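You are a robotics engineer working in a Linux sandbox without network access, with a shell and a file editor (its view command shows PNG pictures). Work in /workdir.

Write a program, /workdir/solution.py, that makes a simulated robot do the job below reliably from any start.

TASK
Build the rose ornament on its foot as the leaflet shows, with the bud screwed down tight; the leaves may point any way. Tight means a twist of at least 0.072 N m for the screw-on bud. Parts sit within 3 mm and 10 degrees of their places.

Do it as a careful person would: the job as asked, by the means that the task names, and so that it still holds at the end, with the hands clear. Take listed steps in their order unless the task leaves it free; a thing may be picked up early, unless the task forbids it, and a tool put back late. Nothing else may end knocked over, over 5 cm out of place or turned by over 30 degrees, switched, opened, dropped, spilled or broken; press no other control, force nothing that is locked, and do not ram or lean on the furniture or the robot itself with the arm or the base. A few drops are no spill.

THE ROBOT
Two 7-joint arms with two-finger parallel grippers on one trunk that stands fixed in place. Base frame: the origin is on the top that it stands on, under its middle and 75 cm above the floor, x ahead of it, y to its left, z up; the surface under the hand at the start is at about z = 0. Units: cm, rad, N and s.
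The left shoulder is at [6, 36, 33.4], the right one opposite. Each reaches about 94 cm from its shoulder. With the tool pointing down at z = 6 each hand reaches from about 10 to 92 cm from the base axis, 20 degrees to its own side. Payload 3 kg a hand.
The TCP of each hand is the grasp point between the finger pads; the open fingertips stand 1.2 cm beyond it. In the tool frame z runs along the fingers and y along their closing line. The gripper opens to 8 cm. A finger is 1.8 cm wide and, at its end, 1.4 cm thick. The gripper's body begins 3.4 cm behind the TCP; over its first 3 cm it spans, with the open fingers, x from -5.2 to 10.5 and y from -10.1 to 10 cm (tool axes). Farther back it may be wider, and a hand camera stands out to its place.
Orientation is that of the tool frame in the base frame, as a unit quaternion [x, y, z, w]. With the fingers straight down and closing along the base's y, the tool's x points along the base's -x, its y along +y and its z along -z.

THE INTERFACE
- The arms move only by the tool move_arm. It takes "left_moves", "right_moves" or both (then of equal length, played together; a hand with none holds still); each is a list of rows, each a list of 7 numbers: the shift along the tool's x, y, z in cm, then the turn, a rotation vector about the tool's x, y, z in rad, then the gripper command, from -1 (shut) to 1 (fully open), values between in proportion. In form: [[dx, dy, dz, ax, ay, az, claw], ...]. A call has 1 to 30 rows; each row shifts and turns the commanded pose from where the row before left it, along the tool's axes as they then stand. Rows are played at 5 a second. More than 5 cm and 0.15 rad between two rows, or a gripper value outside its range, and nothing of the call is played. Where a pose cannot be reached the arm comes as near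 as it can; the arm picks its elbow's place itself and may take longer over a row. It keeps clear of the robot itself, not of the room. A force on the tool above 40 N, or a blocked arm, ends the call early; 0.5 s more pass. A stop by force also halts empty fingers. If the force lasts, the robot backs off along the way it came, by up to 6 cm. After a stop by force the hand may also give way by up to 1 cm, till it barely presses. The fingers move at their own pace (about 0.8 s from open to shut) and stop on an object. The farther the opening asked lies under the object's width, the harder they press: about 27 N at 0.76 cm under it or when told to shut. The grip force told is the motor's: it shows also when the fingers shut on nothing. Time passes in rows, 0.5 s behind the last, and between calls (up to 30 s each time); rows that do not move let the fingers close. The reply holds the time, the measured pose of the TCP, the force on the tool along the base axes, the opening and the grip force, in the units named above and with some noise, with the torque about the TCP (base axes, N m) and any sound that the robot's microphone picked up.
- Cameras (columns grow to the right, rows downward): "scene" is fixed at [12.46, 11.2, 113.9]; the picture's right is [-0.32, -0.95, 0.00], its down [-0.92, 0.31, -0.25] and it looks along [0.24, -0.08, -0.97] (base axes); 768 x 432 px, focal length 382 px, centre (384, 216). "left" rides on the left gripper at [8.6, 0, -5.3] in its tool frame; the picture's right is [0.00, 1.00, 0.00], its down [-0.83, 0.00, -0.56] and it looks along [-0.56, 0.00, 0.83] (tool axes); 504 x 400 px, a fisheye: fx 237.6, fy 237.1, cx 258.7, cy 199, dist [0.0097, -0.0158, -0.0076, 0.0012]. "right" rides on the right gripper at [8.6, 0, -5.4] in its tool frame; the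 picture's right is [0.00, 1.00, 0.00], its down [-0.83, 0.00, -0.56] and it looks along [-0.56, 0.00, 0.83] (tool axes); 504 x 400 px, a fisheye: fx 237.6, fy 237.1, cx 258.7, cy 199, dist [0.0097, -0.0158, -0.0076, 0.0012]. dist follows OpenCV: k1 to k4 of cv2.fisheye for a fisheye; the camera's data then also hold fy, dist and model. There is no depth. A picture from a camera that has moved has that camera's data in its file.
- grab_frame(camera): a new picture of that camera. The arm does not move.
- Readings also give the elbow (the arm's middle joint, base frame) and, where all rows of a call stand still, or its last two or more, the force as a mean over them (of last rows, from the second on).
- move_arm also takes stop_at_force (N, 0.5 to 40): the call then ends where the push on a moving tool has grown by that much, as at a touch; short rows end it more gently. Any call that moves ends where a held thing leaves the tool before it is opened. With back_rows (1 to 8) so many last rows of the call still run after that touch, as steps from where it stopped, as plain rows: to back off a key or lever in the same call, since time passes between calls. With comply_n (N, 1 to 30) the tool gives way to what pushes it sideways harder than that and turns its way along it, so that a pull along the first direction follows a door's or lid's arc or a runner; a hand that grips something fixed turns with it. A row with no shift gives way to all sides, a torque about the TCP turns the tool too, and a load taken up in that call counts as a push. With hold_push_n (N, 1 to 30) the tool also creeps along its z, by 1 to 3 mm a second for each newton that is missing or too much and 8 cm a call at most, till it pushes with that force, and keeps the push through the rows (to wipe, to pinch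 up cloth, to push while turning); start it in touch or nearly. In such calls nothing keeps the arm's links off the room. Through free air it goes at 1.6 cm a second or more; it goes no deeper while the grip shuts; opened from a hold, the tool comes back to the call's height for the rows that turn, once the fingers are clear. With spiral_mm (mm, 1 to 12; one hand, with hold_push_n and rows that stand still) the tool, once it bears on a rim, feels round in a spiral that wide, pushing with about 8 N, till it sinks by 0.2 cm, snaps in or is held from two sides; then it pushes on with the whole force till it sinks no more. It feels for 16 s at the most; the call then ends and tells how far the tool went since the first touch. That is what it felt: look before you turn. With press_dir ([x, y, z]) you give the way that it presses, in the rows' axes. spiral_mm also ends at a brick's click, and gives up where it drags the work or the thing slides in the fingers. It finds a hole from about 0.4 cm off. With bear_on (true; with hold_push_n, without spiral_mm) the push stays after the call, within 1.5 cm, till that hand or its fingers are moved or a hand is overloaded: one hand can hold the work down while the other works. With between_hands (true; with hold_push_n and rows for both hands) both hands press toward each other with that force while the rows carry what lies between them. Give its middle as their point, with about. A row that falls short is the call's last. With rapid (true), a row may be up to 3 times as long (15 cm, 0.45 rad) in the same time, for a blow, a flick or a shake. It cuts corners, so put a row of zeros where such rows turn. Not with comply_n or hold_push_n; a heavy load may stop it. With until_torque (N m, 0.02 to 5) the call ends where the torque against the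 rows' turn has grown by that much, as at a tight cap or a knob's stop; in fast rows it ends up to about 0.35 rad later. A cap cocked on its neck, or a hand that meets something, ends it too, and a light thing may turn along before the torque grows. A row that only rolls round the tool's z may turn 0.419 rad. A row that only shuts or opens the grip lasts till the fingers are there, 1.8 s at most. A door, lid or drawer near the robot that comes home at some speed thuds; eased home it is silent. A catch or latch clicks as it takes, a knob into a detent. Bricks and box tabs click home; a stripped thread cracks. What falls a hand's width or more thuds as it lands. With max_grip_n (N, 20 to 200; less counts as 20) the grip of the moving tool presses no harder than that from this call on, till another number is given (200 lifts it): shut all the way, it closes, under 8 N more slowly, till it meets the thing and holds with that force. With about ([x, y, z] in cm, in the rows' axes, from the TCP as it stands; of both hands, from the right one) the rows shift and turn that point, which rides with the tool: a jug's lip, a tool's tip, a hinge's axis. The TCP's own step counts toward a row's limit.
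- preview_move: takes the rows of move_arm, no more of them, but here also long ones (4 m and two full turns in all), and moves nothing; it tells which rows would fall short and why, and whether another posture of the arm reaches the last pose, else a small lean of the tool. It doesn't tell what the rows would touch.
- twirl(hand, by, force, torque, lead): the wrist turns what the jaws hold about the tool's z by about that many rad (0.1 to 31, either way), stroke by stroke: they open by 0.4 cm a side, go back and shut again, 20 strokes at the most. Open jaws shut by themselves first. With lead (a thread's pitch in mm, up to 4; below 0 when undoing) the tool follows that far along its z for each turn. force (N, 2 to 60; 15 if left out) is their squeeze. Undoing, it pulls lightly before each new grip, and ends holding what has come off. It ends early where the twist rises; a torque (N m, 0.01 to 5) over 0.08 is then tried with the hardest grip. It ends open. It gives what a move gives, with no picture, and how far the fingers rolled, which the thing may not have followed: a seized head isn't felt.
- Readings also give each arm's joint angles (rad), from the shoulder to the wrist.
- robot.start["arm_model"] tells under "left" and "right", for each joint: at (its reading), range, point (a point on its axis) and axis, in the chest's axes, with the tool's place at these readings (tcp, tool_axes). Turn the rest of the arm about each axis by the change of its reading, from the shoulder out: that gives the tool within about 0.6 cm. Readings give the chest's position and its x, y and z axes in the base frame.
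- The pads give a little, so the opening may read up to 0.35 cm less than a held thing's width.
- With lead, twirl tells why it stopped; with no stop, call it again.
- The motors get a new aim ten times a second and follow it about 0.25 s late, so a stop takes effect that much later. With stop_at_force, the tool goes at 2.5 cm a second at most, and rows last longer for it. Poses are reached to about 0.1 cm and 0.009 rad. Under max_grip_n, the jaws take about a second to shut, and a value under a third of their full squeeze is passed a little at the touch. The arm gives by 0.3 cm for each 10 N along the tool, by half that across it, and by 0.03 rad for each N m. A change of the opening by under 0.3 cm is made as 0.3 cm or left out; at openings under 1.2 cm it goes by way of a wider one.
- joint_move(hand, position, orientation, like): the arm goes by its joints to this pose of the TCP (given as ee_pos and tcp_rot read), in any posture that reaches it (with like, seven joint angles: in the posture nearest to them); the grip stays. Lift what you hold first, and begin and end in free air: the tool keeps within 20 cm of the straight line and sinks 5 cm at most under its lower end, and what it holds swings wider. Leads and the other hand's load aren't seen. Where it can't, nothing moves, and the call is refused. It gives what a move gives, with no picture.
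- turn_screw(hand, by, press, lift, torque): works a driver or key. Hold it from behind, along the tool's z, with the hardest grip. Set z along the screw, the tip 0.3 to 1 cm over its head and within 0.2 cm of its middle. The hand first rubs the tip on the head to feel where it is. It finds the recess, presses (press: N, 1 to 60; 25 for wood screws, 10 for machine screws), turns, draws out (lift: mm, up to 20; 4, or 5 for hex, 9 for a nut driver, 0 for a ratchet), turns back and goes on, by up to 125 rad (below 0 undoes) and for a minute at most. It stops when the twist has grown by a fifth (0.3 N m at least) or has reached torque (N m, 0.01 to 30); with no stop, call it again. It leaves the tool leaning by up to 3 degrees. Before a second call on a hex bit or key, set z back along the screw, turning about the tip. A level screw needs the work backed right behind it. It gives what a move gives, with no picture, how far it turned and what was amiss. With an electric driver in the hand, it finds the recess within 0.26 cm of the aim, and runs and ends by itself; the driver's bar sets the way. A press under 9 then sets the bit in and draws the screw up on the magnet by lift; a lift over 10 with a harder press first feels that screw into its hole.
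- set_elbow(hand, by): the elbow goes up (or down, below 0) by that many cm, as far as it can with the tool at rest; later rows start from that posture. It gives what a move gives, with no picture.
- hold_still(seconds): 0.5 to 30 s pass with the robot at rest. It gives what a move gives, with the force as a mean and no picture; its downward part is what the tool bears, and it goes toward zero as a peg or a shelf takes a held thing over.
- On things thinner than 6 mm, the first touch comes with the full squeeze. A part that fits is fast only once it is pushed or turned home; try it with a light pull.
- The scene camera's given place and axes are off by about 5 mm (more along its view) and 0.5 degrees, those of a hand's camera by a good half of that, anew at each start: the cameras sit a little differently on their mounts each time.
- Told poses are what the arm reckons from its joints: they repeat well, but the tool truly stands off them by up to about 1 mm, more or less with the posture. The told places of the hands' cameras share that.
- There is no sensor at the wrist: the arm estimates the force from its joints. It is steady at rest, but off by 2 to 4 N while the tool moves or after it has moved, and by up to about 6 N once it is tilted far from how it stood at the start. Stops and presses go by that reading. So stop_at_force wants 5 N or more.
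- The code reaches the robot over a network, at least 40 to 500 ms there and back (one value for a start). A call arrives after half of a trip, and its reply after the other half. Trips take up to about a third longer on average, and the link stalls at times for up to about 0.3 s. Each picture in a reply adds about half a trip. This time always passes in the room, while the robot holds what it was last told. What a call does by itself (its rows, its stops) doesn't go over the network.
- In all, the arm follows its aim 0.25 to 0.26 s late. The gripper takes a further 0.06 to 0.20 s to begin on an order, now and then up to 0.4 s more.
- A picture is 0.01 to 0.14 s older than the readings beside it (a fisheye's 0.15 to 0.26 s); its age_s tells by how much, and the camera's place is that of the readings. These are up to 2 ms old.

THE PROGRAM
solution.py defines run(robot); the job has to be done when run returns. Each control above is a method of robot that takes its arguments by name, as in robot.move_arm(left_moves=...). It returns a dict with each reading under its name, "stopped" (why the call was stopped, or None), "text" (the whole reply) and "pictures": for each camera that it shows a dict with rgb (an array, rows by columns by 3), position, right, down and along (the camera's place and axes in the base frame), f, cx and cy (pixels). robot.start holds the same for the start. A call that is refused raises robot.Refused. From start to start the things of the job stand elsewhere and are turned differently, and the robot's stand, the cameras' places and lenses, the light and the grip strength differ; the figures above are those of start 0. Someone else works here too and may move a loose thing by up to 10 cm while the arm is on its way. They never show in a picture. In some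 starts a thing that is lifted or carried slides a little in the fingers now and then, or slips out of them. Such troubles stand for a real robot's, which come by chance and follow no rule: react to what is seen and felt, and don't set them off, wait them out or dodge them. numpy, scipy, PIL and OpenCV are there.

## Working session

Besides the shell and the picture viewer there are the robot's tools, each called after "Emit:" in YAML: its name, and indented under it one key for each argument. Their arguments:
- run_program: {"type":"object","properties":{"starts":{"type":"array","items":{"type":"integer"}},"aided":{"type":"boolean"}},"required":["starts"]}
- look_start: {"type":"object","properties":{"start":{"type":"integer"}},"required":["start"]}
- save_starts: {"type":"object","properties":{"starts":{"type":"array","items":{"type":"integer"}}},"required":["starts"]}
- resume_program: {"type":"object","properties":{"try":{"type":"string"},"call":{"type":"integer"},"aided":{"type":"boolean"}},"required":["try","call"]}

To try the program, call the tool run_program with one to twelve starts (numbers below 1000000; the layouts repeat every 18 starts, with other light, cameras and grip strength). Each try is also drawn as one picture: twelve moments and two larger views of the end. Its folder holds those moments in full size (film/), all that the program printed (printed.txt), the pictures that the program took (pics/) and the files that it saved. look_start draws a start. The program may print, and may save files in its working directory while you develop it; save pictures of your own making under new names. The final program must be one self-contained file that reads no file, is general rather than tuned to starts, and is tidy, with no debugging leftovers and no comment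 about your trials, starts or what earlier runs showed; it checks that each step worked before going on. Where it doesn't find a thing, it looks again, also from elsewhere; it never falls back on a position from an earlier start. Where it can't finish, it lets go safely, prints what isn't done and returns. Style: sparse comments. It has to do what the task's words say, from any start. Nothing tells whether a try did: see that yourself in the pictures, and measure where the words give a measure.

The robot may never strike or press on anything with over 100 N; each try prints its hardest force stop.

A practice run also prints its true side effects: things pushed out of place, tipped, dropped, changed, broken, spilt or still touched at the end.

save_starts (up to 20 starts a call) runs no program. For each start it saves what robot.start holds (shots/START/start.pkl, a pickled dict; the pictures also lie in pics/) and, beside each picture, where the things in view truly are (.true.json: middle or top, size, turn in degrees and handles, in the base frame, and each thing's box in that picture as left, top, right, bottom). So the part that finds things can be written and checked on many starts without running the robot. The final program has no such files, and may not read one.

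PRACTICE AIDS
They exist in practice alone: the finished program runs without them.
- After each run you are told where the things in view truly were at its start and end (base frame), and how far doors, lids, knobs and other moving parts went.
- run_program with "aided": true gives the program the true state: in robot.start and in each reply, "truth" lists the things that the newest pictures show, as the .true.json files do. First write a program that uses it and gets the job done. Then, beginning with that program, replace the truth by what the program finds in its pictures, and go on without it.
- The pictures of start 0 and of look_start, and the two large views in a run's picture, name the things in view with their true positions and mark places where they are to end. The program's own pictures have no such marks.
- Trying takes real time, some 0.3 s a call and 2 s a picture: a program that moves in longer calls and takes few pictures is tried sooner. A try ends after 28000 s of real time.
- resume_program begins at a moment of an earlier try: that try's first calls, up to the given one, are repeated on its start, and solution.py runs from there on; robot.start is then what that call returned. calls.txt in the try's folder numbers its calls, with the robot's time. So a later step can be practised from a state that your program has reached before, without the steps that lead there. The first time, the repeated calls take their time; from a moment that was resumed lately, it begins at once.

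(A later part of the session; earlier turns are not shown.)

Emit:
run_program:
  starts: [162,163,164,165,166,167,168,169,170,171,172,173]
  aided: true

```text
start 162: the program ran to its end; ended at 873 s after 459 calls; force stops 0; side effects: none; picture: runs/049_start162/film.png
truly, at the start (base frame, cm): ornament foot middle [21.7, -1.9, 8.7], turned 71.0 degrees; long stem sleeve middle [20.0, 24.7, 2.9], turned -90.0 degrees; leaf collar middle [35.8, -14.5, 1.9], turned 8.0 degrees; short stem sleeve middle [31.1, -22.7, 2.2], turned -177.0 degrees; sepal star middle [22.1, 13.6, 1.7], turned -12.0 degrees; large petal cup middle [35.8, 38.7, 3.2], turned -127.0 degrees; medium petal cup middle [35.7, -36.6, 3.1], turned -112.0 degrees; small petal cup middle [33.4, 17.1, 2.9], turned -123.0 degrees; screw-on bud middle [21.5, -15.1, 2.5], turned 1.0 degrees; glue nozzle middle [48.0, -34.5, 16.9], turned to 120.0 degrees (shut 0.0, open 120.0); glue bottle collar middle [48.0, -34.5, 15.0], turned -128.0 degrees; bird house ornament middle [50.9, -60.7, 13.8], turned -144.0 degrees; oval sign middle [50.0, -59.5, 9.1], turned -144.0 degrees; orange middle [64.7, -52.6, 10.6], turned -41.0 degrees; glue bottle middle [48.0, -34.5, 7.8], turned -128.0 degrees; orange middle [67.4, -59.1, 16.4], turned -90.0 degrees
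truly, at the end (base frame, cm): ornament foot middle [21.7, -1.9, 8.7], turned 71.0 degrees; long stem sleeve middle [21.7, -1.9, 4.8], turned -103.0 degrees; leaf collar middle [21.7, -1.9, 7.8], turned 136.0 degrees; short stem sleeve middle [21.7, -1.9, 9.8], turned -173.0 degrees; sepal star middle [21.7, -2.2, 11.9], turned -1.0 degrees; large petal cup middle [21.5, -1.8, 14.9], turned 71.0 degrees; medium petal cup middle [21.7, -1.7, 16.1], turned 143.0 degrees; small petal cup middle [22.1, -1.4, 17.4], turned -146.0 degrees; screw-on bud middle [23.4, 0.2, 19.2], turned 24.0 degrees; narrow three-petal cone middle [42.9, 1.4, 2.7], its own corners [[40.3, 4.3, 0.2], [41.7, -2.4, 0.2], [45.4, -1.4, 0.2], [46.0, 4.1, 0.1]], 67% lying open; wide three-petal cone middle [43.2, 9.7, 1.8], its own corners [[39.7, 13.0, 1.6], [40.5, 5.7, 0.9], [42.3, 5.7, 3.0], [45.8, 10.3, 0.3]], 49% lying open; parts board middle [26.8, -27.7, 0.5], turned -93.0 degrees; wide two-petal cone middle [49.6, -3.6, 1.1], its own corners [[46.6, -2.8, 2.3], [48.6, -6.3, 0.1], [49.7, -7.0, 1.5], [51.4, -2.1, 0.4]], 47% lying open; parts board middle [26.1, 28.6, 0.5], turned -90.0 degrees; glue nozzle middle [48.0, -34.5, 16.9], turned to 120.0 degrees (shut 0.0, open 120.0); one-petal cone middle [54.1, -10.0, 0.6], its own corners [[52.4, -8.9, 1.3], [52.3, -11.1, 1.1], [55.7, -10.3, 0.2], [55.7, -9.9, 0.2]], 84% lying open
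truly, parts that move: glue nozzle turns from 0 (shut) to 120 (open) degrees: 120 at the start, 120 to 120 on the way, 120 at the end; thirty second key slides from 0 (shut) to 2 (open) mm: -0 at the start, -0 to -0 on the way, -0 at the end; sixty second key slides from 0 (shut) to 2 (open) mm: -0 at the start, -0 to -0 on the way, -0 at the end
cwd /workdir/runs/049_start162

start 163: the program ran to its end; ended at 932 s after 513 calls; force stops 0; side effects: none; picture: runs/049_start163/film.png
truly, at the start (base frame, cm): ornament foot middle [23.7, -1.8, 8.7], turned -3.0 degrees; long stem sleeve middle [19.1, 26.2, 2.9], turned -174.0 degrees; leaf collar middle [21.0, -31.9, 1.9], turned -81.0 degrees; short stem sleeve middle [18.9, -43.3, 2.2], turned -10.0 degrees; sepal star middle [21.1, 13.6, 1.7], turned -59.0 degrees; large petal cup middle [30.9, 34.0, 3.2], turned -125.0 degrees; medium petal cup middle [35.5, -36.1, 3.1], turned 170.0 degrees; small petal cup middle [33.4, 12.5, 2.9], turned 130.0 degrees; screw-on bud middle [27.3, -16.6, 2.5], turned -75.0 degrees; glue nozzle middle [48.0, -34.5, 16.9], turned to 120.0 degrees (shut 0.0, open 120.0); glue bottle collar middle [48.0, -34.5, 15.0], turned -128.0 degrees; bird house ornament middle [50.9, -60.7, 13.8], turned -144.0 degrees; wide two-petal cone middle [49.6, -3.6, 1.1], its own corners [[46.6, -2.8, 2.3], [48.6, -6.3, 0.1], [49.7, -7.0, 1.5], [51.4, -2.1, 0.4]], 47% lying open; narrow three-petal cone middle [42.9, 1.4, 2.7], its own corners [[40.3, 4.3, 0.2], [41.7, -2.4, 0.2], [45.4, -1.4, 0.2], [46.0, 4.1, 0.1]], 67% lying open; orange middle [67.4, -59.1, 16.4], turned -90.0 degrees; narrow two-petal cone middle [57.2, -6.8, 0.7], its own corners [[54.7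, -7.4, 1.5], [54.6, -7.5, 0.9], [57.1, -9.5, 1.1], [58.5, -5.5, 0.4]], 100% lying open
truly, at the end (base frame, cm): ornament foot middle [23.7, -1.8, 8.7], turned -2.0 degrees; leaf collar middle [23.7, -1.7, 7.8], turned -83.0 degrees; short stem sleeve middle [23.6, -1.8, 9.8], turned -83.0 degrees; sepal star middle [23.3, -1.9, 11.9], turned -74.0 degrees; large petal cup middle [23.6, -2.0, 14.9], turned 141.0 degrees; medium petal cup middle [23.8, -1.8, 16.1], turned 68.0 degrees; small petal cup middle [23.1, -2.1, 17.4], turned 141.0 degrees; screw-on bud middle [21.8, -2.3, 19.2], turned -40.0 degrees; narrow three-petal cone middle [42.9, 1.4, 2.7], its own corners [[40.3, 4.3, 0.2], [41.7, -2.4, 0.2], [45.4, -1.4, 0.2], [46.0, 4.1, 0.1]], 67% lying open; wide three-petal cone middle [43.2, 9.7, 1.8], its own corners [[39.7, 13.0, 1.6], [40.5, 5.7, 0.9], [42.3, 5.7, 3.0], [45.8, 10.3, 0.3]], 49% lying open; wide two-petal cone middle [49.6, -3.6, 1.1], its own corners [[46.6, -2.8, 2.3], [48.6, -6.3, 0.1], [49.7, -7.0, 1.5], [51.4, -2.1, 0.4]], 47% lying open; parts board middle [26.2, -28.5, 0.5], turned -90.0 degrees; parts board middle [25.9, 25.9, 0.5], turned -86.0 degrees; glue nozzle middle [48.0, -34.5, 16.9], turned to 120.0 degrees (shut 0.0, open 120.0); one-petal cone middle [54.1, -10.0, 0.6], its own corners [[52.4, -8.9, 1.3], [52.3, -11.1, 1.1], [55.7, -10.3, 0.2], [55.7, -9.9, 0.2]], 84% lying open; glue bottle collar middle [48.0, -34.5, 15.0], turned -128.0 degrees
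truly, parts that move: glue nozzle turns from 0 (shut) to 120 (open) degrees: 120 at the start, 120 to 120 on the way, 120 at the end; thirty second key slides from 0 (shut) to 2 (open) mm: -0 at the start, -0 to -0 on the way, -0 at the end; sixty second key slides from 0 (shut) to 2 (open) mm: -0 at the start, -0 to -0 on the way, -0 at the end
cwd /workdir/runs/049_start163

start 164: the program ran to its end; ended at 1847 s after 778 calls; force stops 0; side effects: none; picture: runs/049_start164/film.png
truly, at the start (base frame, cm): ornament foot middle [21.6, 0.0, 8.7], turned -44.0 degrees; long stem sleeve middle [23.8, 32.7, 2.9], turned 138.0 degrees; leaf collar middle [25.6, -20.4, 1.9], turned 2.0 degrees; short stem sleeve middle [25.1, -29.6, 2.2], turned -90.0 degrees; sepal star middle [19.8, 15.6, 1.7], turned 131.0 degrees; large petal cup middle [35.2, 37.0, 3.2], turned -22.0 degrees; medium petal cup middle [35.4, -37.4, 3.1], turned -163.0 degrees; small petal cup middle [38.3, 20.7, 2.4], turned -105.0 degrees; screw-on bud middle [27.2, -12.5, 2.0], turned 42.0 degrees; glue nozzle middle [48.0, -34.5, 16.9], turned to 120.0 degrees (shut 0.0, open 120.0); glue bottle collar middle [48.0, -34.5, 15.0], turned -128.0 degrees; bird house ornament middle [50.9, -60.7, 13.8], turned -144.0 degrees; oval sign middle [50.0, -59.5, 9.1], turned -144.0 degrees; glue bottle middle [48.0, -34.5, 7.8], turned -128.0 degrees; orange middle [64.7, -52.6, 10.6], turned -41.0 degrees; orange middle [67.4, -59.1, 16.4], turned -90.0 degrees
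truly, at the end (base frame, cm): 
truly, parts that move: glue nozzle turns from 0 (shut) to 120 (open) degrees: 120 at the start, 120 to 120 on the way, 120 at the end; thirty second key slides from 0 (shut) to 2 (open) mm: -0 at the start, -0 to -0 on the way, -0 at the end; sixty second key slides from 0 (shut) to 2 (open) mm: -0 at the start, -0 to -0 on the way, -0 at the end
cwd /workdir/runs/049_start164

start 165: the program ran to its end; ended at 1496 s after 762 calls; force stops 0; side effects: none; picture: runs/049_start165/film.png
truly, at the start (base frame, cm): ornament foot middle [21.9, 1.0, 8.7], turned -95.0 degrees; long stem sleeve middle [35.6, 28.8, 2.9], turned 136.0 degrees; leaf collar middle [36.4, -11.0, 1.4], turned 20.0 degrees; short stem sleeve middle [27.4, -29.4, 2.2], turned -84.0 degrees; sepal star middle [22.5, 18.9, 1.7], turned -80.0 degrees; large petal cup middle [25.5, 39.5, 3.2], turned 7.0 degrees; medium petal cup middle [38.6, -29.2, 2.6], turned 86.0 degrees; small petal cup middle [31.9, 17.8, 2.9], turned 67.0 degrees; screw-on bud middle [19.0, -27.6, 2.5], turned -14.0 degrees; glue nozzle middle [48.0, -34.5, 16.9], turned to 120.0 degrees (shut 0.0, open 120.0); glue bottle collar middle [48.0, -34.5, 15.0], turned -128.0 degrees; glue bottle middle [48.0, -34.5, 7.8], turned -128.0 degrees; orange middle [64.6, -52.6, 10.6], turned -41.0 degrees; leaflet middle [66.8, 18.0, 13.3], turned -90.0 degrees; wide two-petal cone middle [49.6, -3.6, 1.1], its own corners [[46.6, -2.8, 2.3], [48.6, -6.3, 0.1], [49.7, -7.0, 1.5], [51.4, -2.1, 0.4]], 47% lying open; narrow three-petal cone middle [42.9, 1.4, 2.7], its own corners [[40.3, 4.3, 0.2], [41.7, -2.4, 0.2], [45.4, -1.4, 0.2], [46.0, 4.1, 0.1]], 67% lying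 open
truly, at the end (base frame, cm): ornament foot middle [28.6, -2.2, 8.7], turned -118.0 degrees; long stem sleeve middle [28.6, -2.2, 4.8], turned 114.0 degrees; leaf collar middle [28.7, -2.2, 7.8], turned 19.0 degrees; short stem sleeve middle [28.6, -2.2, 9.8], turned 71.0 degrees; sepal star middle [28.3, -2.5, 11.9], turned -47.0 degrees; large petal cup middle [28.4, -2.3, 15.0], turned 97.0 degrees; medium petal cup middle [28.7, -2.3, 16.1], turned 27.0 degrees; small petal cup middle [28.6, -2.3, 17.1], turned 97.0 degrees; screw-on bud middle [28.6, -2.2, 19.4], turned 15.0 degrees
truly, parts that move: glue nozzle turns from 0 (shut) to 120 (open) degrees: 120 at the start, 120 to 120 on the way, 120 at the end; thirty second key slides from 0 (shut) to 2 (open) mm: -0 at the start, -0 to -0 on the way, -0 at the end; sixty second key slides from 0 (shut) to 2 (open) mm: -0 at the start, -0 to -0 on the way, -0 at the end
cwd /workdir/runs/049_start165

start 166: the program ran to its end; ended at 1187 s after 569 calls; force stops 0; side effects: none; picture: runs/049_start166/film.png
truly, at the start (base frame, cm): ornament foot middle [29.3, 1.2, 8.7], turned -164.0 degrees; long stem sleeve middle [24.0, 40.9, 2.9], turned 23.0 degrees; leaf collar middle [21.9, -16.0, 1.9], turned 110.0 degrees; short stem sleeve middle [39.1, -23.8, 1.1], turned 81.0 degrees; large petal cup middle [34.8, 38.4, 3.2], turned -154.0 degrees; medium petal cup middle [31.2, -31.8, 3.1], turned -162.0 degrees; small petal cup middle [35.5, 19.4, 2.9], turned 116.0 degrees; screw-on bud middle [34.1, -14.3, 2.5], turned 114.0 degrees; glue nozzle middle [48.0, -34.5, 16.9], turned to 120.0 degrees (shut 0.0, open 120.0); glue bottle collar middle [48.0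, -34.5, 15.0], turned -128.0 degrees; glue bottle middle [48.0, -34.5, 7.8], turned -128.0 degrees; leaflet middle [66.8, 18.0, 13.3], turned -90.0 degrees; flattened three-petal cone middle [50.9, 18.6, 1.2], its own corners [[50.1, 20.8, 0.1], [47.4, 15.8, 0.0], [56.0, 14.2, 0.5], [50.5, 20.8, 0.3]], 62% lying open; parts board middle [25.8, -25.8, 0.5], turned -96.0 degrees; bird house ornament middle [50.9, -60.7, 13.8], turned -144.0 degrees; paper bud middle [52.0, -16.9, 0.4], its own corners [[50.4, -15.8, 0.5], [50.2, -17.2, 0.5], [53.5, -17.5, 0.2], [53.6, -17.1, 0.2]], 100% lying open
truly, at the end (base frame, cm): ornament foot middle [29.3, 1.2, 8.7], turned -164.0 degrees; long stem sleeve middle [29.4, 1.2, 4.8], turned -64.0 degrees; leaf collar middle [29.4, 1.1, 7.8], turned 58.0 degrees; short stem sleeve middle [29.4, 1.2, 9.8], turned -116.0 degrees; sepal star middle [29.3, 1.5, 11.9], turned -164.0 degrees; large petal cup middle [29.4, 1.4, 14.9], turned -21.0 degrees; medium petal cup middle [29.4, 1.2, 16.1], turned 124.0 degrees; small petal cup middle [29.6, 1.6, 17.4], turned 54.0 degrees; screw-on bud middle [29.9, 3.3, 19.3], turned -29.0 degrees; narrow three-petal cone middle [42.9, 1.4, 2.7], its own corners [[40.3, 4.3, 0.2], [41.7, -2.4, 0.2], [45.4, -1.4, 0.2], [46.0, 4.1, 0.1]], 67% lying open; wide three-petal cone middle [43.2, 9.7, 1.8], its own corners [[39.7, 13.0, 1.6], [40.5, 5.7, 0.9], [42.3, 5.7, 3.0], [45.8, 10.3, 0.3]], 49% lying open; wide two-petal cone middle [49.6, -3.6, 1.1], its own corners [[46.6, -2.8, 2.3], [48.6, -6.3, 0.1], [49.7, -7.0, 1.5], [51.4, -2.1, 0.4]], 47% lying open; one-petal cone middle [54.1, -10.0, 0.6], its own corners [[52.4, -8.9, 1.3], [52.3, -11.1, 1.1], [55.7, -10.3, 0.2], [55.7, -9.9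, 0.2]], 84% lying open; flattened three-petal cone middle [50.9, 18.6, 1.2], its own corners [[50.1, 20.8, 0.1], [47.4, 15.8, 0.0], [56.0, 14.2, 0.5], [50.5, 20.8, 0.3]], 62% lying open; parts board middle [25.8, -25.8, 0.5], turned -96.0 degrees; parts board middle [27.6, 29.6, 0.5], turned -95.0 degrees
truly, parts that move: glue nozzle turns from 0 (shut) to 120 (open) degrees: 120 at the start, 120 to 120 on the way, 120 at the end; thirty second key slides from 0 (shut) to 2 (open) mm: -0 at the start, -0 to -0 on the way, -0 at the end; sixty second key slides from 0 (shut) to 2 (open) mm: -0 at the start, -0 to -0 on the way, -0 at the end; pink gift box left side turns from 90 (shut) to 0 (open) degrees: 0 at the start, 0 to 0 on the way, 0 at the end; glue gun switch slides from 0 (shut) to 9 (open) mm: 0 at the start, 0 to 0 on the way, 0 at the end
cwd /workdir/runs/049_start166

start 167: the program ran to its end; ended at 863 s after 487 calls; force stops 0; side effects: none; picture: runs/049_start167/film.png
truly, at the start (base frame, cm): ornament foot middle [25.4, -0.6, 8.7], turned 10.0 degrees; long stem sleeve middle [18.1, 38.9, 2.9], turned -67.0 degrees; leaf collar middle [18.0, -22.2, 1.9], turned 8.0 degrees; short stem sleeve middle [21.4, -33.1, 2.2], turned 31.0 degrees; sepal star middle [35.5, 22.8, 1.7], turned 108.0 degrees; large petal cup middle [32.9, 37.7, 3.2], turned -71.0 degrees; medium petal cup middle [34.9, -33.2, 3.1], turned -147.0 degrees; small petal cup middle [35.1, 11.9, 2.4], turned 101.0 degrees; screw-on bud middle [32.3, -10.4, 1.6], turned 126.0 degrees; glue nozzle middle [48.0, -34.5, 16.9], turned to 120.0 degrees (shut 0.0, open 120.0); glue bottle collar middle [48.0, -34.5, 15.0], turned -128.0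 degrees; orange middle [64.7, -52.6, 10.6], turned -41.0 degrees; orange middle [67.4, -59.1, 16.4], turned -90.0 degrees; glue bottle middle [48.0, -34.5, 7.8], turned -128.0 degrees; bird house ornament middle [50.9, -60.7, 13.8], turned -144.0 degrees; oval sign middle [50.0, -59.5, 9.1], turned -144.0 degrees
truly, at the end (base frame, cm): ornament foot middle [20.0, -2.3, 8.7], turned 9.0 degrees; long stem sleeve middle [20.1, -2.4, 4.8], turned -146.0 degrees; leaf collar middle [20.1, -2.4, 7.8], turned 46.0 degrees; large petal cup middle [20.2, -2.2, 14.9], turned -64.0 degrees; medium petal cup middle [19.9, -2.2, 16.1], turned -136.0 degrees; small petal cup middle [19.8, -1.9, 17.4], turned 79.0 degrees; screw-on bud middle [19.6, 0.0, 19.4], turned 9.0 degrees; narrow three-petal cone middle [42.9, 1.4, 2.7], its own corners [[40.3, 4.3, 0.2], [41.7, -2.4, 0.2], [45.4, -1.4, 0.2], [46.0, 4.1, 0.1]], 67% lying open; wide three-petal cone middle [43.2, 9.7, 1.8], its own corners [[39.7, 13.0, 1.6], [40.5, 5.7, 0.9], [42.3, 5.7, 3.0], [45.8, 10.3, 0.3]], 49% lying open; parts board middle [26.2, -28.5, 0.5], turned -90.0 degrees; wide two-petal cone middle [49.6, -3.6, 1.1], its own corners [[46.6, -2.8, 2.3], [48.6, -6.3, 0.1], [49.7, -7.0, 1.5], [51.4, -2.1, 0.4]], 47% lying open; parts board middle [26.2, 28.5, 0.5], turned -90.0 degrees; glue nozzle middle [48.0, -34.5, 16.9], turned to 120.0 degrees (shut 0.0, open 120.0)
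truly, parts that move: glue nozzle turns from 0 (shut) to 120 (open) degrees: 120 at the start, 120 to 120 on the way, 120 at the end; thirty second key slides from 0 (shut) to 2 (open) mm: -0 at the start, -0 to -0 on the way, -0 at the end; sixty second key slides from 0 (shut) to 2 (open) mm: -0 at the start, -0 to -0 on the way, -0 at the end
cwd /workdir/runs/049_start167

start 168: the program ran to its end; ended at 886 s after 498 calls; force stops 0; side effects: none; picture: runs/049_start168/film.png
truly, at the start (base frame, cm): ornament foot middle [22.9, -4.5, 8.7], turned 70.0 degrees; long stem sleeve middle [23.5, 25.3, 2.9], turned 69.0 degrees; leaf collar middle [20.9, -27.9, 1.9], turned 111.0 degrees; short stem sleeve middle [36.0, -16.9, 2.2], turned -137.0 degrees; sepal star middle [18.8, 15.1, 1.7], turned -42.0 degrees; large petal cup middle [22.4, 42.0, 3.2], turned -46.0 degrees; medium petal cup middle [38.7, -36.5, 2.6], turned -21.0 degrees; small petal cup middle [30.0, 13.4, 2.9], turned 70.0 degrees; screw-on bud middle [30.8, -25.6, 2.5], turned 106.0 degrees; glue nozzle middle [48.0, -34.5, 16.9], turned to 120.0 degrees (shut 0.0, open 120.0); glue bottle collar middle [48.0, -34.5, 15.0], turned -128.0 degrees; narrow two-petal cone middle [57.2, -6.8, 0.7], its own corners [[54.7, -7.4, 1.5], [54.6, -7.5, 0.9], [57.1, -9.5, 1.1], [58.5, -5.5, 0.4]], 100% lying open; one-petal cone middle [54.1, -10.0, 0.6], its own corners [[52.4, -8.9, 1.3], [52.3, -11.1, 1.1], [55.7, -10.3, 0.2], [55.7, -9.9, 0.2]], 84% lying open; wide two-petal cone middle [49.6, -3.6, 1.1], its own corners [[46.6, -2.8, 2.3], [48.6, -6.3, 0.1], [49.7, -7.0, 1.5], [51.4, -2.1, 0.4]], 47% lying open; paper bud middle [52.0, -16.9, 0.4], its own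 corners [[50.4, -15.8, 0.5], [50.2, -17.2, 0.5], [53.5, -17.5, 0.2], [53.6, -17.1, 0.2]], 100% lying open; glue bottle middle [48.0, -34.5, 7.8], turned -128.0 degrees
truly, at the end (base frame, cm): ornament foot middle [22.9, -4.5, 8.7], turned 70.0 degrees; long stem sleeve middle [22.9, -4.5, 4.8], turned 65.0 degrees; leaf collar middle [22.9, -4.5, 7.8], turned 96.0 degrees; short stem sleeve middle [22.9, -4.5, 9.8], turned -163.0 degrees; sepal star middle [22.7, -4.2, 11.9], turned -146.0 degrees; large petal cup middle [22.8, -4.5, 15.1], turned 70.0 degrees; medium petal cup middle [24.7, -5.6, 18.5], turned 147.0 degrees; small petal cup middle [34.0, 16.2, 2.9], turned 123.0 degrees; screw-on bud middle [29.4, -26.0, 2.5], turned -167.0 degrees; narrow three-petal cone middle [42.9, 1.4, 2.7], its own corners [[40.3, 4.3, 0.2], [41.7, -2.4, 0.2], [45.4, -1.4, 0.2], [46.0, 4.1, 0.1]], 67% lying open; wide three-petal cone middle [43.2, 9.7, 1.8], its own corners [[39.7, 13.0, 1.6], [40.5, 5.7, 0.9], [42.3, 5.7, 3.0], [45.8, 10.3, 0.3]], 49% lying open; parts board middle [26.2, -28.5, 0.5], turned -90.0 degrees; wide two-petal cone middle [49.6, -3.6, 1.1], its own corners [[46.6, -2.8, 2.3], [48.6, -6.3, 0.1], [49.7, -7.0, 1.5], [51.4, -2.1, 0.4]], 47% lying open; glue nozzle middle [48.0, -34.5, 16.9], turned to 120.0 degrees (shut 0.0, open 120.0); glue bottle collar middle [48.0, -34.5, 15.0], turned -128.0 degrees; one-petal cone middle [54.1, -10.0, 0.6], its own corners [[52.4, -8.9, 1.3], [52.3, -11.1, 1.1], [55.7, -10.3, 0.2], [55.7, -9.9, 0.2]], 84% lying open
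truly, parts that move: glue nozzle turns from 0 (shut) to 120 (open) degrees: 120 at the start, 120 to 120 on the way, 120 at the end; thirty second key slides from 0 (shut) to 2 (open) mm: -0 at the start, -0 to -0 on the way, -0 at the end; sixty second key slides from 0 (shut) to 2 (open) mm: -0 at the start, -0 to -0 on the way, -0 at the end
cwd /workdir/runs/049_start168

start 169: the program ran to its end; ended at 849 s after 490 calls; force stops 0; side effects: none; picture: runs/049_start169/film.png
truly, at the start (base frame, cm): ornament foot middle [29.2, -0.4, 8.7], turned -89.0 degrees; long stem sleeve middle [19.1, 36.6, 2.9], turned 30.0 degrees; leaf collar middle [21.9, -13.9, 1.9], turned -51.0 degrees; short stem sleeve middle [39.7, -28.2, 1.1], turned -85.0 degrees; sepal star middle [24.4, 15.3, 1.7], turned 7.0 degrees; large petal cup middle [35.0, 36.9, 3.2], turned -170.0 degrees; medium petal cup middle [24.1, -37.9, 3.1], turned -17.0 degrees; small petal cup middle [21.4, 28.3, 2.9], turned 150.0 degrees; screw-on bud middle [45.9, -11.5, 1.6], turned -167.0 degrees; glue nozzle middle [48.0, -34.5, 16.9], turned to 120.0 degrees (shut 0.0, open 120.0); glue bottle collar middle [48.0, -34.5, 15.0], turned -128.0 degrees; bird house ornament middle [50.9, -60.7, 13.8], turned -144.0 degrees; glue bottle middle [48.0, -34.5, 7.8], turned -128.0 degrees; orange middle [64.6, -52.6, 10.6], turned -41.0 degrees; orange middle [67.4, -59.1, 16.4], turned -90.0 degrees; leaflet middle [66.8, 18.0, 13.3], turned -90.0 degrees
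truly, at the end (base frame, cm): ornament foot middle [29.2, -0.4, 8.7], turned -89.0 degrees; long stem sleeve middle [29.2, -0.4, 4.8], turned 108.0 degrees; leaf collar middle [29.2, -0.4, 7.8], turned -55.0 degrees; short stem sleeve middle [29.2, -0.4, 9.8], turned -129.0 degrees; sepal star middle [29.5, -0.6, 11.9], turned 55.0 degrees; large petal cup middle [29.4, -0.4, 14.9], turned -89.0 degrees; medium petal cup middle [29.1, -0.5, 16.1], turned -89.0 degrees; small petal cup middle [28.9, -0.8, 17.4], turned -161.0 degrees; screw-on bud middle [27.7, -1.5, 19.5], turned 114.0 degrees; narrow three-petal cone middle [42.9, 1.4, 2.7], its own corners [[40.3, 4.3, 0.2], [41.7, -2.4, 0.2], [45.4, -1.4, 0.2], [46.0, 4.1, 0.1]], 67% lying open; paper snip middle [20.0, 8.9, 0.0], its own corners [[19.8, 9.0, 0.0], [20.0, 8.7, 0.0], [20.3, 8.8, 0.0], [20.1, 9.2, 0.0]], 100% lying open; wide three-petal cone middle [43.2, 9.6, 1.8], its own corners [[39.7, 13.0, 1.6], [40.5, 5.7, 0.9], [42.3, 5.7, 3.0], [45.8, 10.2, 0.3]], 49% lying open; wide two-petal cone middle [49.6, -3.6, 1.1], its own corners [[46.6, -2.8, 2.3], [48.6, -6.3, 0.1], [49.7, -7.0, 1.5], [51.4, -2.1, 0.4]], 47% lying open; one-petal cone middle [54.0, -10.1, 0.6], its own corners [[52.4, -8.9, 1.3], [52.3, -11.1, 1.1], [55.7, -10.3, 0.2], [55.7, -9.9, 0.2]], 84% lying open; parts board middle [26.6, -28.3, 0.5], turned -89.0 degrees; paper bud middle [52.0, -16.9, 0.4], its own corners [[50.4, -15.8, 0.5], [50.2, -17.2, 0.5], [53.5, -17.5, 0.2], [53.6, -17.1, 0.2]], 100% lying open
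truly, parts that move: glue nozzle turns from 0 (shut) to 120 (open) degrees: 120 at the start, 120 to 120 on the way, 120 at the end; thirty second key slides from 0 (shut) to 2 (open) mm: -0 at the start, -0 to -0 on the way, -0 at the end; sixty second key slides from 0 (shut) to 2 (open) mm: -0 at the start, -0 to -0 on the way, -0 at the end
cwd /workdir/runs/049_start169

start 170: the program ran to its end; ended at 688 s after 345 calls; force stops 0; side effects: none; picture: runs/049_start170/film.png
truly, at the start (base frame, cm): ornament foot middle [30.4, -2.3, 8.7], turned 43.0 degrees; long stem sleeve middle [22.9, 38.0, 2.9], turned 131.0 degrees; leaf collar middle [26.2, -15.4, 1.9], turned 18.0 degrees; short stem sleeve middle [20.0, -25.7, 2.2], turned 38.0 degrees; sepal star middle [20.7, 20.7, 1.7], turned -99.0 degrees; large petal cup middle [34.4, 39.3, 3.2], turned -159.0 degrees; medium petal cup middle [34.8, -36.9, 3.1], turned -138.0 degrees; small petal cup middle [32.6, 14.9, 2.5], turned -2.0 degrees; screw-on bud middle [33.4, -25.1, 2.5], turned -64.0 degrees; glue nozzle middle [48.0, -34.5, 16.9], turned to 120.0 degrees (shut 0.0, open 120.0); glue bottle collar middle [48.0, -34.5, 15.0], turned -128.0 degrees; bird house ornament middle [50.9, -60.7, 13.8], turned -144.0 degrees; oval sign middle [50.0, -59.5, 9.1], turned -144.0 degrees; orange middle [64.7, -52.6, 10.6], turned -41.0 degrees; glue bottle middle [48.0, -34.5, 7.8], turned -128.0 degrees; orange middle [67.4, -59.1, 16.4], turned -90.0 degrees
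truly, at the end (base frame, cm): ornament foot middle [30.4, -2.2, 8.7], turned 42.0 degrees; leaf collar middle [30.4, -2.3, 7.8], turned 108.0 degrees; short stem sleeve middle [30.4, -2.2, 9.8], turned 47.0 degrees; large petal cup middle [30.5, -2.1, 14.9], turned -30.0 degrees; medium petal cup middle [30.4, -2.2, 16.2], turned -101.0 degrees; small petal cup middle [32.3, -1.7, 19.0], turned -34.0 degrees; screw-on bud middle [32.3, -26.1, 2.5], turned -135.0 degrees; narrow three-petal cone middle [42.9, 1.4, 2.7], its own corners [[40.3, 4.3, 0.2], [41.7, -2.4, 0.2], [45.4, -1.4, 0.2], [46.0, 4.1, 0.1]], 67% lying open; wide three-petal cone middle [43.2, 9.7, 1.8], its own corners [[39.7, 13.0, 1.6], [40.5, 5.7, 0.9], [42.3, 5.7, 3.0], [45.8, 10.3, 0.3]], 49% lying open; wide two-petal cone middle [49.6, -3.6, 1.1], its own corners [[46.6, -2.8, 2.3], [48.6, -6.3, 0.1], [49.7, -7.0, 1.5], [51.4, -2.1, 0.4]], 47% lying open; one-petal cone middle [54.1, -10.0, 0.6], its own corners [[52.4, -8.9, 1.3], [52.3, -11.1, 1.1], [55.7, -10.3, 0.2], [55.7, -9.9, 0.2]], 84% lying open; parts board middle [26.0, -26.9, 0.5], turned -91.0 degrees; glue nozzle middle [48.0, -34.5, 16.9], turned to 120.0 degrees (shut 0.0, open 120.0); paper bud middle [52.0, -16.9, 0.4], its own corners [[50.4, -15.8, 0.5], [50.2, -17.2, 0.5], [53.5, -17.5, 0.2], [53.6, -17.1, 0.2]], 100% lying open; glue bottle collar middle [48.0, -34.5, 15.0], turned -128.0 degrees; narrow two-petal cone middle [57.2, -6.8, 0.7], its own corners [[54.7, -7.4, 1.5], [54.6, -7.5, 0.9], [57.1, -9.5, 1.1], [58.5, -5.5, 0.4]], 100% lying open
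truly, parts that move: glue nozzle turns from 0 (shut) to 120 (open) degrees: 120 at the start, 120 to 120 on the way, 120 at the end; thirty second key slides from 0 (shut) to 2 (open) mm: -0 at the start, -0 to -0 on the way, -0 at the end; sixty second key slides from 0 (shut) to 2 (open) mm: -0 at the start, -0 to -0 on the way, -0 at the end
cwd /workdir/runs/049_start170

start 171: the program ran to its end; ended at 810 s after 430 calls; force stops 0; side effects: none; picture: runs/049_start171/film.png
truly, at the start (base frame, cm): ornament foot middle [28.2, 2.9, 8.7], turned -162.0 degrees; long stem sleeve middle [19.8, 23.0, 2.9], turned -85.0 degrees; leaf collar middle [22.1, -13.5, 1.9], turned 90.0 degrees; short stem sleeve middle [35.7, -25.5, 2.2], turned -32.0 degrees; sepal star middle [22.0, 16.3, 1.7], turned -75.0 degrees; large petal cup middle [30.2, 37.6, 3.2], turned -68.0 degrees; medium petal cup middle [33.8, -38.7, 3.1], turned -81.0 degrees; small petal cup middle [30.5, 24.6, 2.9], turned 2.0 degrees; screw-on bud middle [23.5, -27.6, 2.5], turned 15.0 degrees; glue nozzle middle [48.0, -34.5, 16.9], turned to 120.0 degrees (shut 0.0, open 120.0); glue bottle collar middle [48.0, -34.5, 15.0], turned -128.0 degrees; narrow three-petal cone middle [42.9, 1.4, 2.7], its own corners [[40.3, 4.3, 0.2], [41.7, -2.4, 0.2], [45.4, -1.4, 0.2], [46.0, 4.1, 0.1]], 67% lying open; wide two-petal cone middle [49.6, -3.6, 1.1], its own corners [[46.6, -2.8, 2.3], [48.6, -6.3, 0.1], [49.7, -7.0, 1.5], [51.4, -2.1, 0.4]], 47% lying open; wide three-petal cone middle [43.2, 9.7, 1.8], its own corners [[39.7, 13.0, 1.6], [40.5, 5.7, 0.9], [42.3, 5.7, 3.0], [45.8, 10.3, 0.3]], 49% lying open; leaflet middle [66.4, 17.1, 13.3], turned -90.0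 degrees; narrow two-petal cone middle [57.2, -6.8, 0.7], its own corners [[54.7, -7.4, 1.5], [54.6, -7.5, 0.9], [57.1, -9.5, 1.1], [58.5, -5.5, 0.4]], 100% lying open
truly, at the end (base frame, cm): ornament foot middle [28.2, 2.9, 8.7], turned -162.0 degrees; long stem sleeve middle [28.2, 2.8, 4.8], turned -105.0 degrees; leaf collar middle [28.2, 2.8, 7.8], turned -161.0 degrees; short stem sleeve middle [28.2, 2.8, 9.8], turned -53.0 degrees; sepal star middle [28.1, 2.5, 11.9], turned -18.0 degrees; large petal cup middle [28.4, 2.9, 14.9], turned -90.0 degrees; medium petal cup middle [28.2, 2.8, 16.1], turned -19.0 degrees; small petal cup middle [28.7, 3.2, 17.5], turned 54.0 degrees; screw-on bud middle [30.5, 4.3, 19.2], turned 8.0 degrees; narrow three-petal cone middle [42.9, 1.4, 2.7], its own corners [[40.3, 4.3, 0.2], [41.7, -2.4, 0.2], [45.4, -1.4, 0.2], [46.0, 4.1, 0.1]], 67% lying open; wide three-petal cone middle [43.2, 9.7, 1.8], its own corners [[39.7, 13.0, 1.6], [40.5, 5.7, 0.9], [42.3, 5.7, 3.0], [45.8, 10.3, 0.3]], 49% lying open; wide two-petal cone middle [49.6, -3.6, 1.1], its own corners [[46.6, -2.8, 2.3], [48.6, -6.3, 0.1], [49.7, -7.0, 1.5], [51.4, -2.1, 0.4]], 47% lying open; parts board middle [25.5, 27.5, 0.5], turned -85.0 degrees; flattened three-petal cone middle [50.9, 18.6, 1.2], its own corners [[50.1, 20.8, 0.1], [47.4, 15.8, 0.0], [56.0, 14.2, 0.5], [50.5, 20.8, 0.3]], 62% lying open; one-petal cone middle [54.1, -10.0, 0.6], its own corners [[52.4, -8.9, 1.3], [52.3, -11.1, 1.1], [55.7, -10.3, 0.2], [55.7, -9.9, 0.2]], 84% lying open; narrow two-petal cone middle [57.2, -6.8, 0.7], its own corners [[54.7, -7.4, 1.5], [54.6, -7.5, 0.9], [57.1, -9.5, 1.1], [58.5, -5.5, 0.4]], 100% lying open
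truly, parts that move: glue nozzle turns from 0 (shut) to 120 (open) degrees: 120 at the start, 120 to 120 on the way, 120 at the end; thirty second key slides from 0 (shut) to 2 (open) mm: -0 at the start, -0 to -0 on the way, -0 at the end; sixty second key slides from 0 (shut) to 2 (open) mm: -0 at the start, -0 to -0 on the way, -0 at the end
cwd /workdir/runs/049_start171

start 172: the program ran to its end; ended at 999 s after 583 calls; force stops 0; side effects: none; picture: runs/049_start172/film.png
truly, at the start (base frame, cm): ornament foot middle [25.5, -4.0, 8.7], turned 10.0 degrees; long stem sleeve middle [37.0, 37.3, 2.9], turned -107.0 degrees; leaf collar middle [19.9, -14.6, 1.9], turned 7.0 degrees; short stem sleeve middle [32.9, -14.1, 2.2], turned 95.0 degrees; sepal star middle [19.0, 22.8, 1.7], turned 160.0 degrees; large petal cup middle [25.2, 37.3, 3.2], turned -84.0 degrees; medium petal cup middle [34.0, -31.9, 3.1], turned -142.0 degrees; small petal cup middle [31.3, 12.3, 2.4], turned 72.0 degrees; screw-on bud middle [23.9, -42.4, 2.5], turned 13.0 degrees; bird house ornament middle [50.9, -60.7, 13.8], turned -144.0 degrees; oval sign middle [50.0, -59.5, 9.1], turned -144.0 degrees; glue nozzle middle [48.0, -34.5, 16.9], turned to 120.0 degrees (shut 0.0, open 120.0); glue bottle collar middle [48.0, -34.5, 15.0], turned -128.0 degrees; rose bouquet middle [42.7, -81.1, 14.5], turned -90.0 degrees; narrow three-petal cone middle [42.9, 1.4, 2.7], its own corners [[40.3, 4.3, 0.2], [41.7, -2.4, 0.2], [45.4, -1.4, 0.2], [46.0, 4.1, 0.1]], 67% lying open; orange middle [67.4, -59.1, 16.4], turned -90.0 degrees
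truly, at the end (base frame, cm): ornament foot middle [25.5, -4.0, 8.7], turned 10.0 degrees; long stem sleeve middle [25.5, -4.0, 4.8], turned -99.0 degrees; leaf collar middle [25.5, -4.0, 7.8], turned -51.0 degrees; short stem sleeve middle [25.5, -3.9, 9.8], turned 58.0 degrees; sepal star middle [25.2, -3.7, 11.9], turned -134.0 degrees; large petal cup middle [25.7, -4.1, 14.9], turned -134.0 degrees; medium petal cup middle [34.0, -31.9, 3.1], turned -142.0 degrees; small petal cup middle [31.3, 12.3, 2.4], turned 72.0 degrees; screw-on bud middle [23.9, -42.4, 2.5], turned 13.0 degrees
truly, parts that move: glue nozzle turns from 0 (shut) to 120 (open) degrees: 120 at the start, 120 to 120 on the way, 120 at the end; thirty second key slides from 0 (shut) to 2 (open) mm: -0 at the start, -0 to -0 on the way, -0 at the end; sixty second key slides from 0 (shut) to 2 (open) mm: -0 at the start, -0 to -0 on the way, -0 at the end
cwd /workdir/runs/049_start172

start 173: the program ran to its end; ended at 474 s after 265 calls; force stops 0; side effects: none; picture: runs/049_start173/film.png
truly, at the start (base frame, cm): ornament foot middle [26.9, -3.4, 8.7], turned -119.0 degrees; long stem sleeve middle [28.6, 14.6, 2.9], turned 149.0 degrees; leaf collar middle [23.2, -18.5, 1.9], turned 166.0 degrees; short stem sleeve middle [18.9, -28.5, 2.2], turned -136.0 degrees; sepal star middle [21.0, 13.0, 1.6], turned -175.0 degrees; large petal cup middle [34.7, 31.3, 3.2], turned 119.0 degrees; medium petal cup middle [38.3, -28.0, 2.7], turned 176.0 degrees; small petal cup middle [34.9, 11.5, 2.4], turned 75.0 degrees; screw-on bud middle [39.5, -17.6, 1.5], turned -14.0 degrees; glue nozzle middle [48.0, -34.5, 16.9], turned to 120.0 degrees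 (shut 0.0, open 120.0); glue bottle collar middle [48.0, -34.5, 15.0], turned -128.0 degrees; bird house ornament middle [50.9, -60.7, 13.8], turned -144.0 degrees; oval sign middle [50.0, -59.5, 9.1], turned -144.0 degrees; leaflet middle [66.8, 18.0, 13.3], turned -90.0 degrees; orange middle [64.7, -52.6, 10.6], turned -41.0 degrees; glue bottle middle [48.0, -34.5, 7.8], turned -128.0 degrees
truly, at the end (base frame, cm): ornament foot middle [26.9, -3.4, 8.7], turned -119.0 degrees; long stem sleeve middle [27.0, -3.4, 4.8], turned -99.0 degrees; leaf collar middle [26.9, -3.4, 7.8], turned -109.0 degrees; short stem sleeve middle [26.8, -3.4, 9.8], turned -125.0 degrees; sepal star middle [26.9, -3.0, 11.9], turned 169.0 degrees; large petal cup middle [26.8, -3.6, 14.9], turned 169.0 degrees; medium petal cup middle [26.6, -3.1, 17.3], turned -47.0 degrees; small petal cup middle [34.9, 11.5, 2.4], turned 75.0 degrees; screw-on bud middle [39.5, -17.6, 1.5], turned -14.0 degrees; narrow three-petal cone middle [42.9, 1.4, 2.7], its own corners [[40.3, 4.3, 0.2], [41.7, -2.4, 0.2], [45.4, -1.4, 0.2], [46.0, 4.1, 0.1]], 67% lying open; wide three-petal cone middle [43.2, 9.7, 1.8], its own corners [[39.7, 13.0, 1.6], [40.5, 5.7, 0.9], [42.3, 5.7, 3.0], [45.8, 10.3, 0.3]], 49% lying open; wide two-petal cone middle [49.6, -3.6, 1.1], its own corners [[46.6, -2.8, 2.3], [48.6, -6.3, 0.1], [49.7, -7.0, 1.5], [51.4, -2.1, 0.4]], 47% lying open; parts board middle [26.2, -28.5, 0.5], turned -90.0 degrees; one-petal cone middle [54.1, -10.0, 0.6], its own corners [[52.4, -8.9, 1.3], [52.3, -11.1, 1.1], [55.7, -10.3, 0.2], [55.7, -9.9, 0.2]], 84% lying open; glue nozzle middle [48.0, -34.5, 16.9], turned to 120.0 degrees (shut 0.0, open 120.0); paper bud middle [52.0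, -16.9, 0.4], its own corners [[50.4, -15.8, 0.5], [50.2, -17.2, 0.5], [53.5, -17.5, 0.2], [53.6, -17.1, 0.2]], 100% lying open
truly, parts that move: glue nozzle turns from 0 (shut) to 120 (open) degrees: 120 at the start, 120 to 120 on the way, 120 at the end; thirty second key slides from 0 (shut) to 2 (open) mm: -0 at the start, -0 to -0 on the way, -0 at the end; sixty second key slides from 0 (shut) to 2 (open) mm: -0 at the start, -0 to -0 on the way, -0 at the end
cwd /workdir/runs/049_start173
```

```bash
cd /workdir; for d in runs/049*; do echo "== $d"; grep -h "^DROP\|^Trouble\|^Runtime\|^The rose\|^Not done\|Error" $d/log.txt | grep -v "Trouble: dropped\|raise Runt" | cut -c1-150; done
```

```text
== runs/049_start162
DROP small cup [-0.14  0.1  20.14]
DROPPED small cup [-0.06  0.   17.1 ] 0 views 58 state 1
DROP bud [ 0.45  0.21 20.67]
DROPPED bud [ 1.73  2.09 19.2 ] 56 views 86 state 2
RuntimeError: stranded
== runs/049_start163
Trouble: the right hand did not get there: stopped in row 4 (right hand): the held thing left the tool; the commanded pose is now the measured one
DROP bud [ 1.69 -1.04 22.82]
DROPPED bud [-1.84 -0.49 19.2 ] 78 views 92 state 2
RuntimeError: stranded
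== runs/049_start164
DROP long sleeve [ 0.37 -0.79 19.25]
DROPPED long sleeve [ 5.75 -8.3   1.1 ] 90 views 22 state 1
Trouble: the leaf collar has been moved
DROP leaf collar [-0.49 -0.35 19.69]
DROPPED leaf collar [-20.01 -15.42   1.  ] 180 views 66 state 3
Trouble: there is no way to get at the leaf collar
Trouble: there is no way to get at the leaf collar
Trouble: there is no way to get at the leaf collar
Trouble: there is no way to get at the leaf collar
Trouble: there is no way to get at the leaf collar
Trouble: there is no way to get at the leaf collar
Trouble: there is no clear way for the right arm
Not done: the leaf collar is not on the stem, the short sleeve is not on the stem, the sepal star is not on the stem, the large cup is not on the stem
== runs/049_start165
Trouble: the leaf collar is not in its place
DROP medium cup [ 0.24  0.52 20.95]
DROPPED medium cup [ 0.13 -0.09 16.1 ] 0 views 68 state 2
DROP small cup [ 0.03 -0.42 23.67]
DROPPED small cup [-0.   -0.08 17.1 ] 0 views 89 state 3
DROP bud [ 1.26 -2.55 23.29]
DROPPED bud [ 9.44 12.84  1.6 ] 89 views 109 state 4
The rose is built and its bud is tight.
== runs/049_start166
Trouble: the leaf collar has been moved
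DROP small cup [ 0.91  0.62 23.02]
DROPPED small cup [-0.03 -0.06 17.1 ] 0 views 72 state 2
DROP bud [ 1.54 -1.89 23.19]
DROPPED bud [ 0.61  2.11 19.3 ] 57 views 110 state 3
RuntimeError: stranded
== runs/049_start167
Trouble: the foot has been moved
DROP bud [ 0.01  0.13 20.97]
DROPPED bud [-0.4   2.34 19.4 ] 46 views 85 state 2
RuntimeError: stranded
== runs/049_start168
Trouble: the long sleeve has been moved
DROP sepal star [ 0.29 -0.18 20.17]
DROPPED sepal star [-0.27  0.41 11.9 ] 0 views 49 state 2
DROP large cup [ 0.22  1.18 21.44]
DROPPED large cup [-1.86 13.64  2.3 ] 0 views 70 state 3
DROP medium cup [ 0.46 -0.66 19.37]
DROPPED medium cup [ 1.8  -1.05 18.5 ] 46 views 99 state 4
RuntimeError: stranded
== runs/049_start169
DROP medium cup [ 0.36  0.5  21.  ]
DROPPED medium cup [-0.03 -0.18 16.1 ] 0 views 47 state 1
DROP small cup [ 0.39 -0.01 20.68]
DROPPED small cup [ 0.01  0.04 17.1 ] 0 views 70 state 2
DROP bud [ 0.48  1.4  22.54]
DROPPED bud [-1.47 -1.08 19.5 ] 71 views 93 state 3
RuntimeError: stranded
== runs/049_start170
DROP small cup [ 1.13  0.36 23.26]
DROPPED small cup [ 1.85  0.53 19.  ] 24 views 64 state 1
RuntimeError: stranded
== runs/049_start171
DROP bud [ 0.17  0.47 20.94]
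DROPPED bud [ 2.27  1.45 19.2 ] 56 views 78 state 1
RuntimeError: stranded
== runs/049_start172
Trouble: the long sleeve is not where it was seen
Trouble: the large cup has been moved
DROP large cup [-0.19  0.37 19.65]
DROPPED large cup [ 0.24 -0.1  14.9 ] 0 views 68 state 3
Trouble: the foot is not to be seen
Trouble: the foot is not to be seen
Trouble: the foot is not to be seen
Trouble: the foot is not to be seen
Trouble: the foot is not to be seen
Trouble: the foot is not to be seen
Trouble: the foot is not to be seen
Trouble: the foot is not to be seen
Not done: the large cup is not on the stem, the medium cup is not on the stem, the small cup is not on the stem, the bud is not on the stem, the bud i
== runs/049_start173
DROP medium cup [-0.01  0.05 19.24]
DROPPED medium cup [-0.28  0.31 17.3 ] 14 views 48 state 1
RuntimeError: stranded
```

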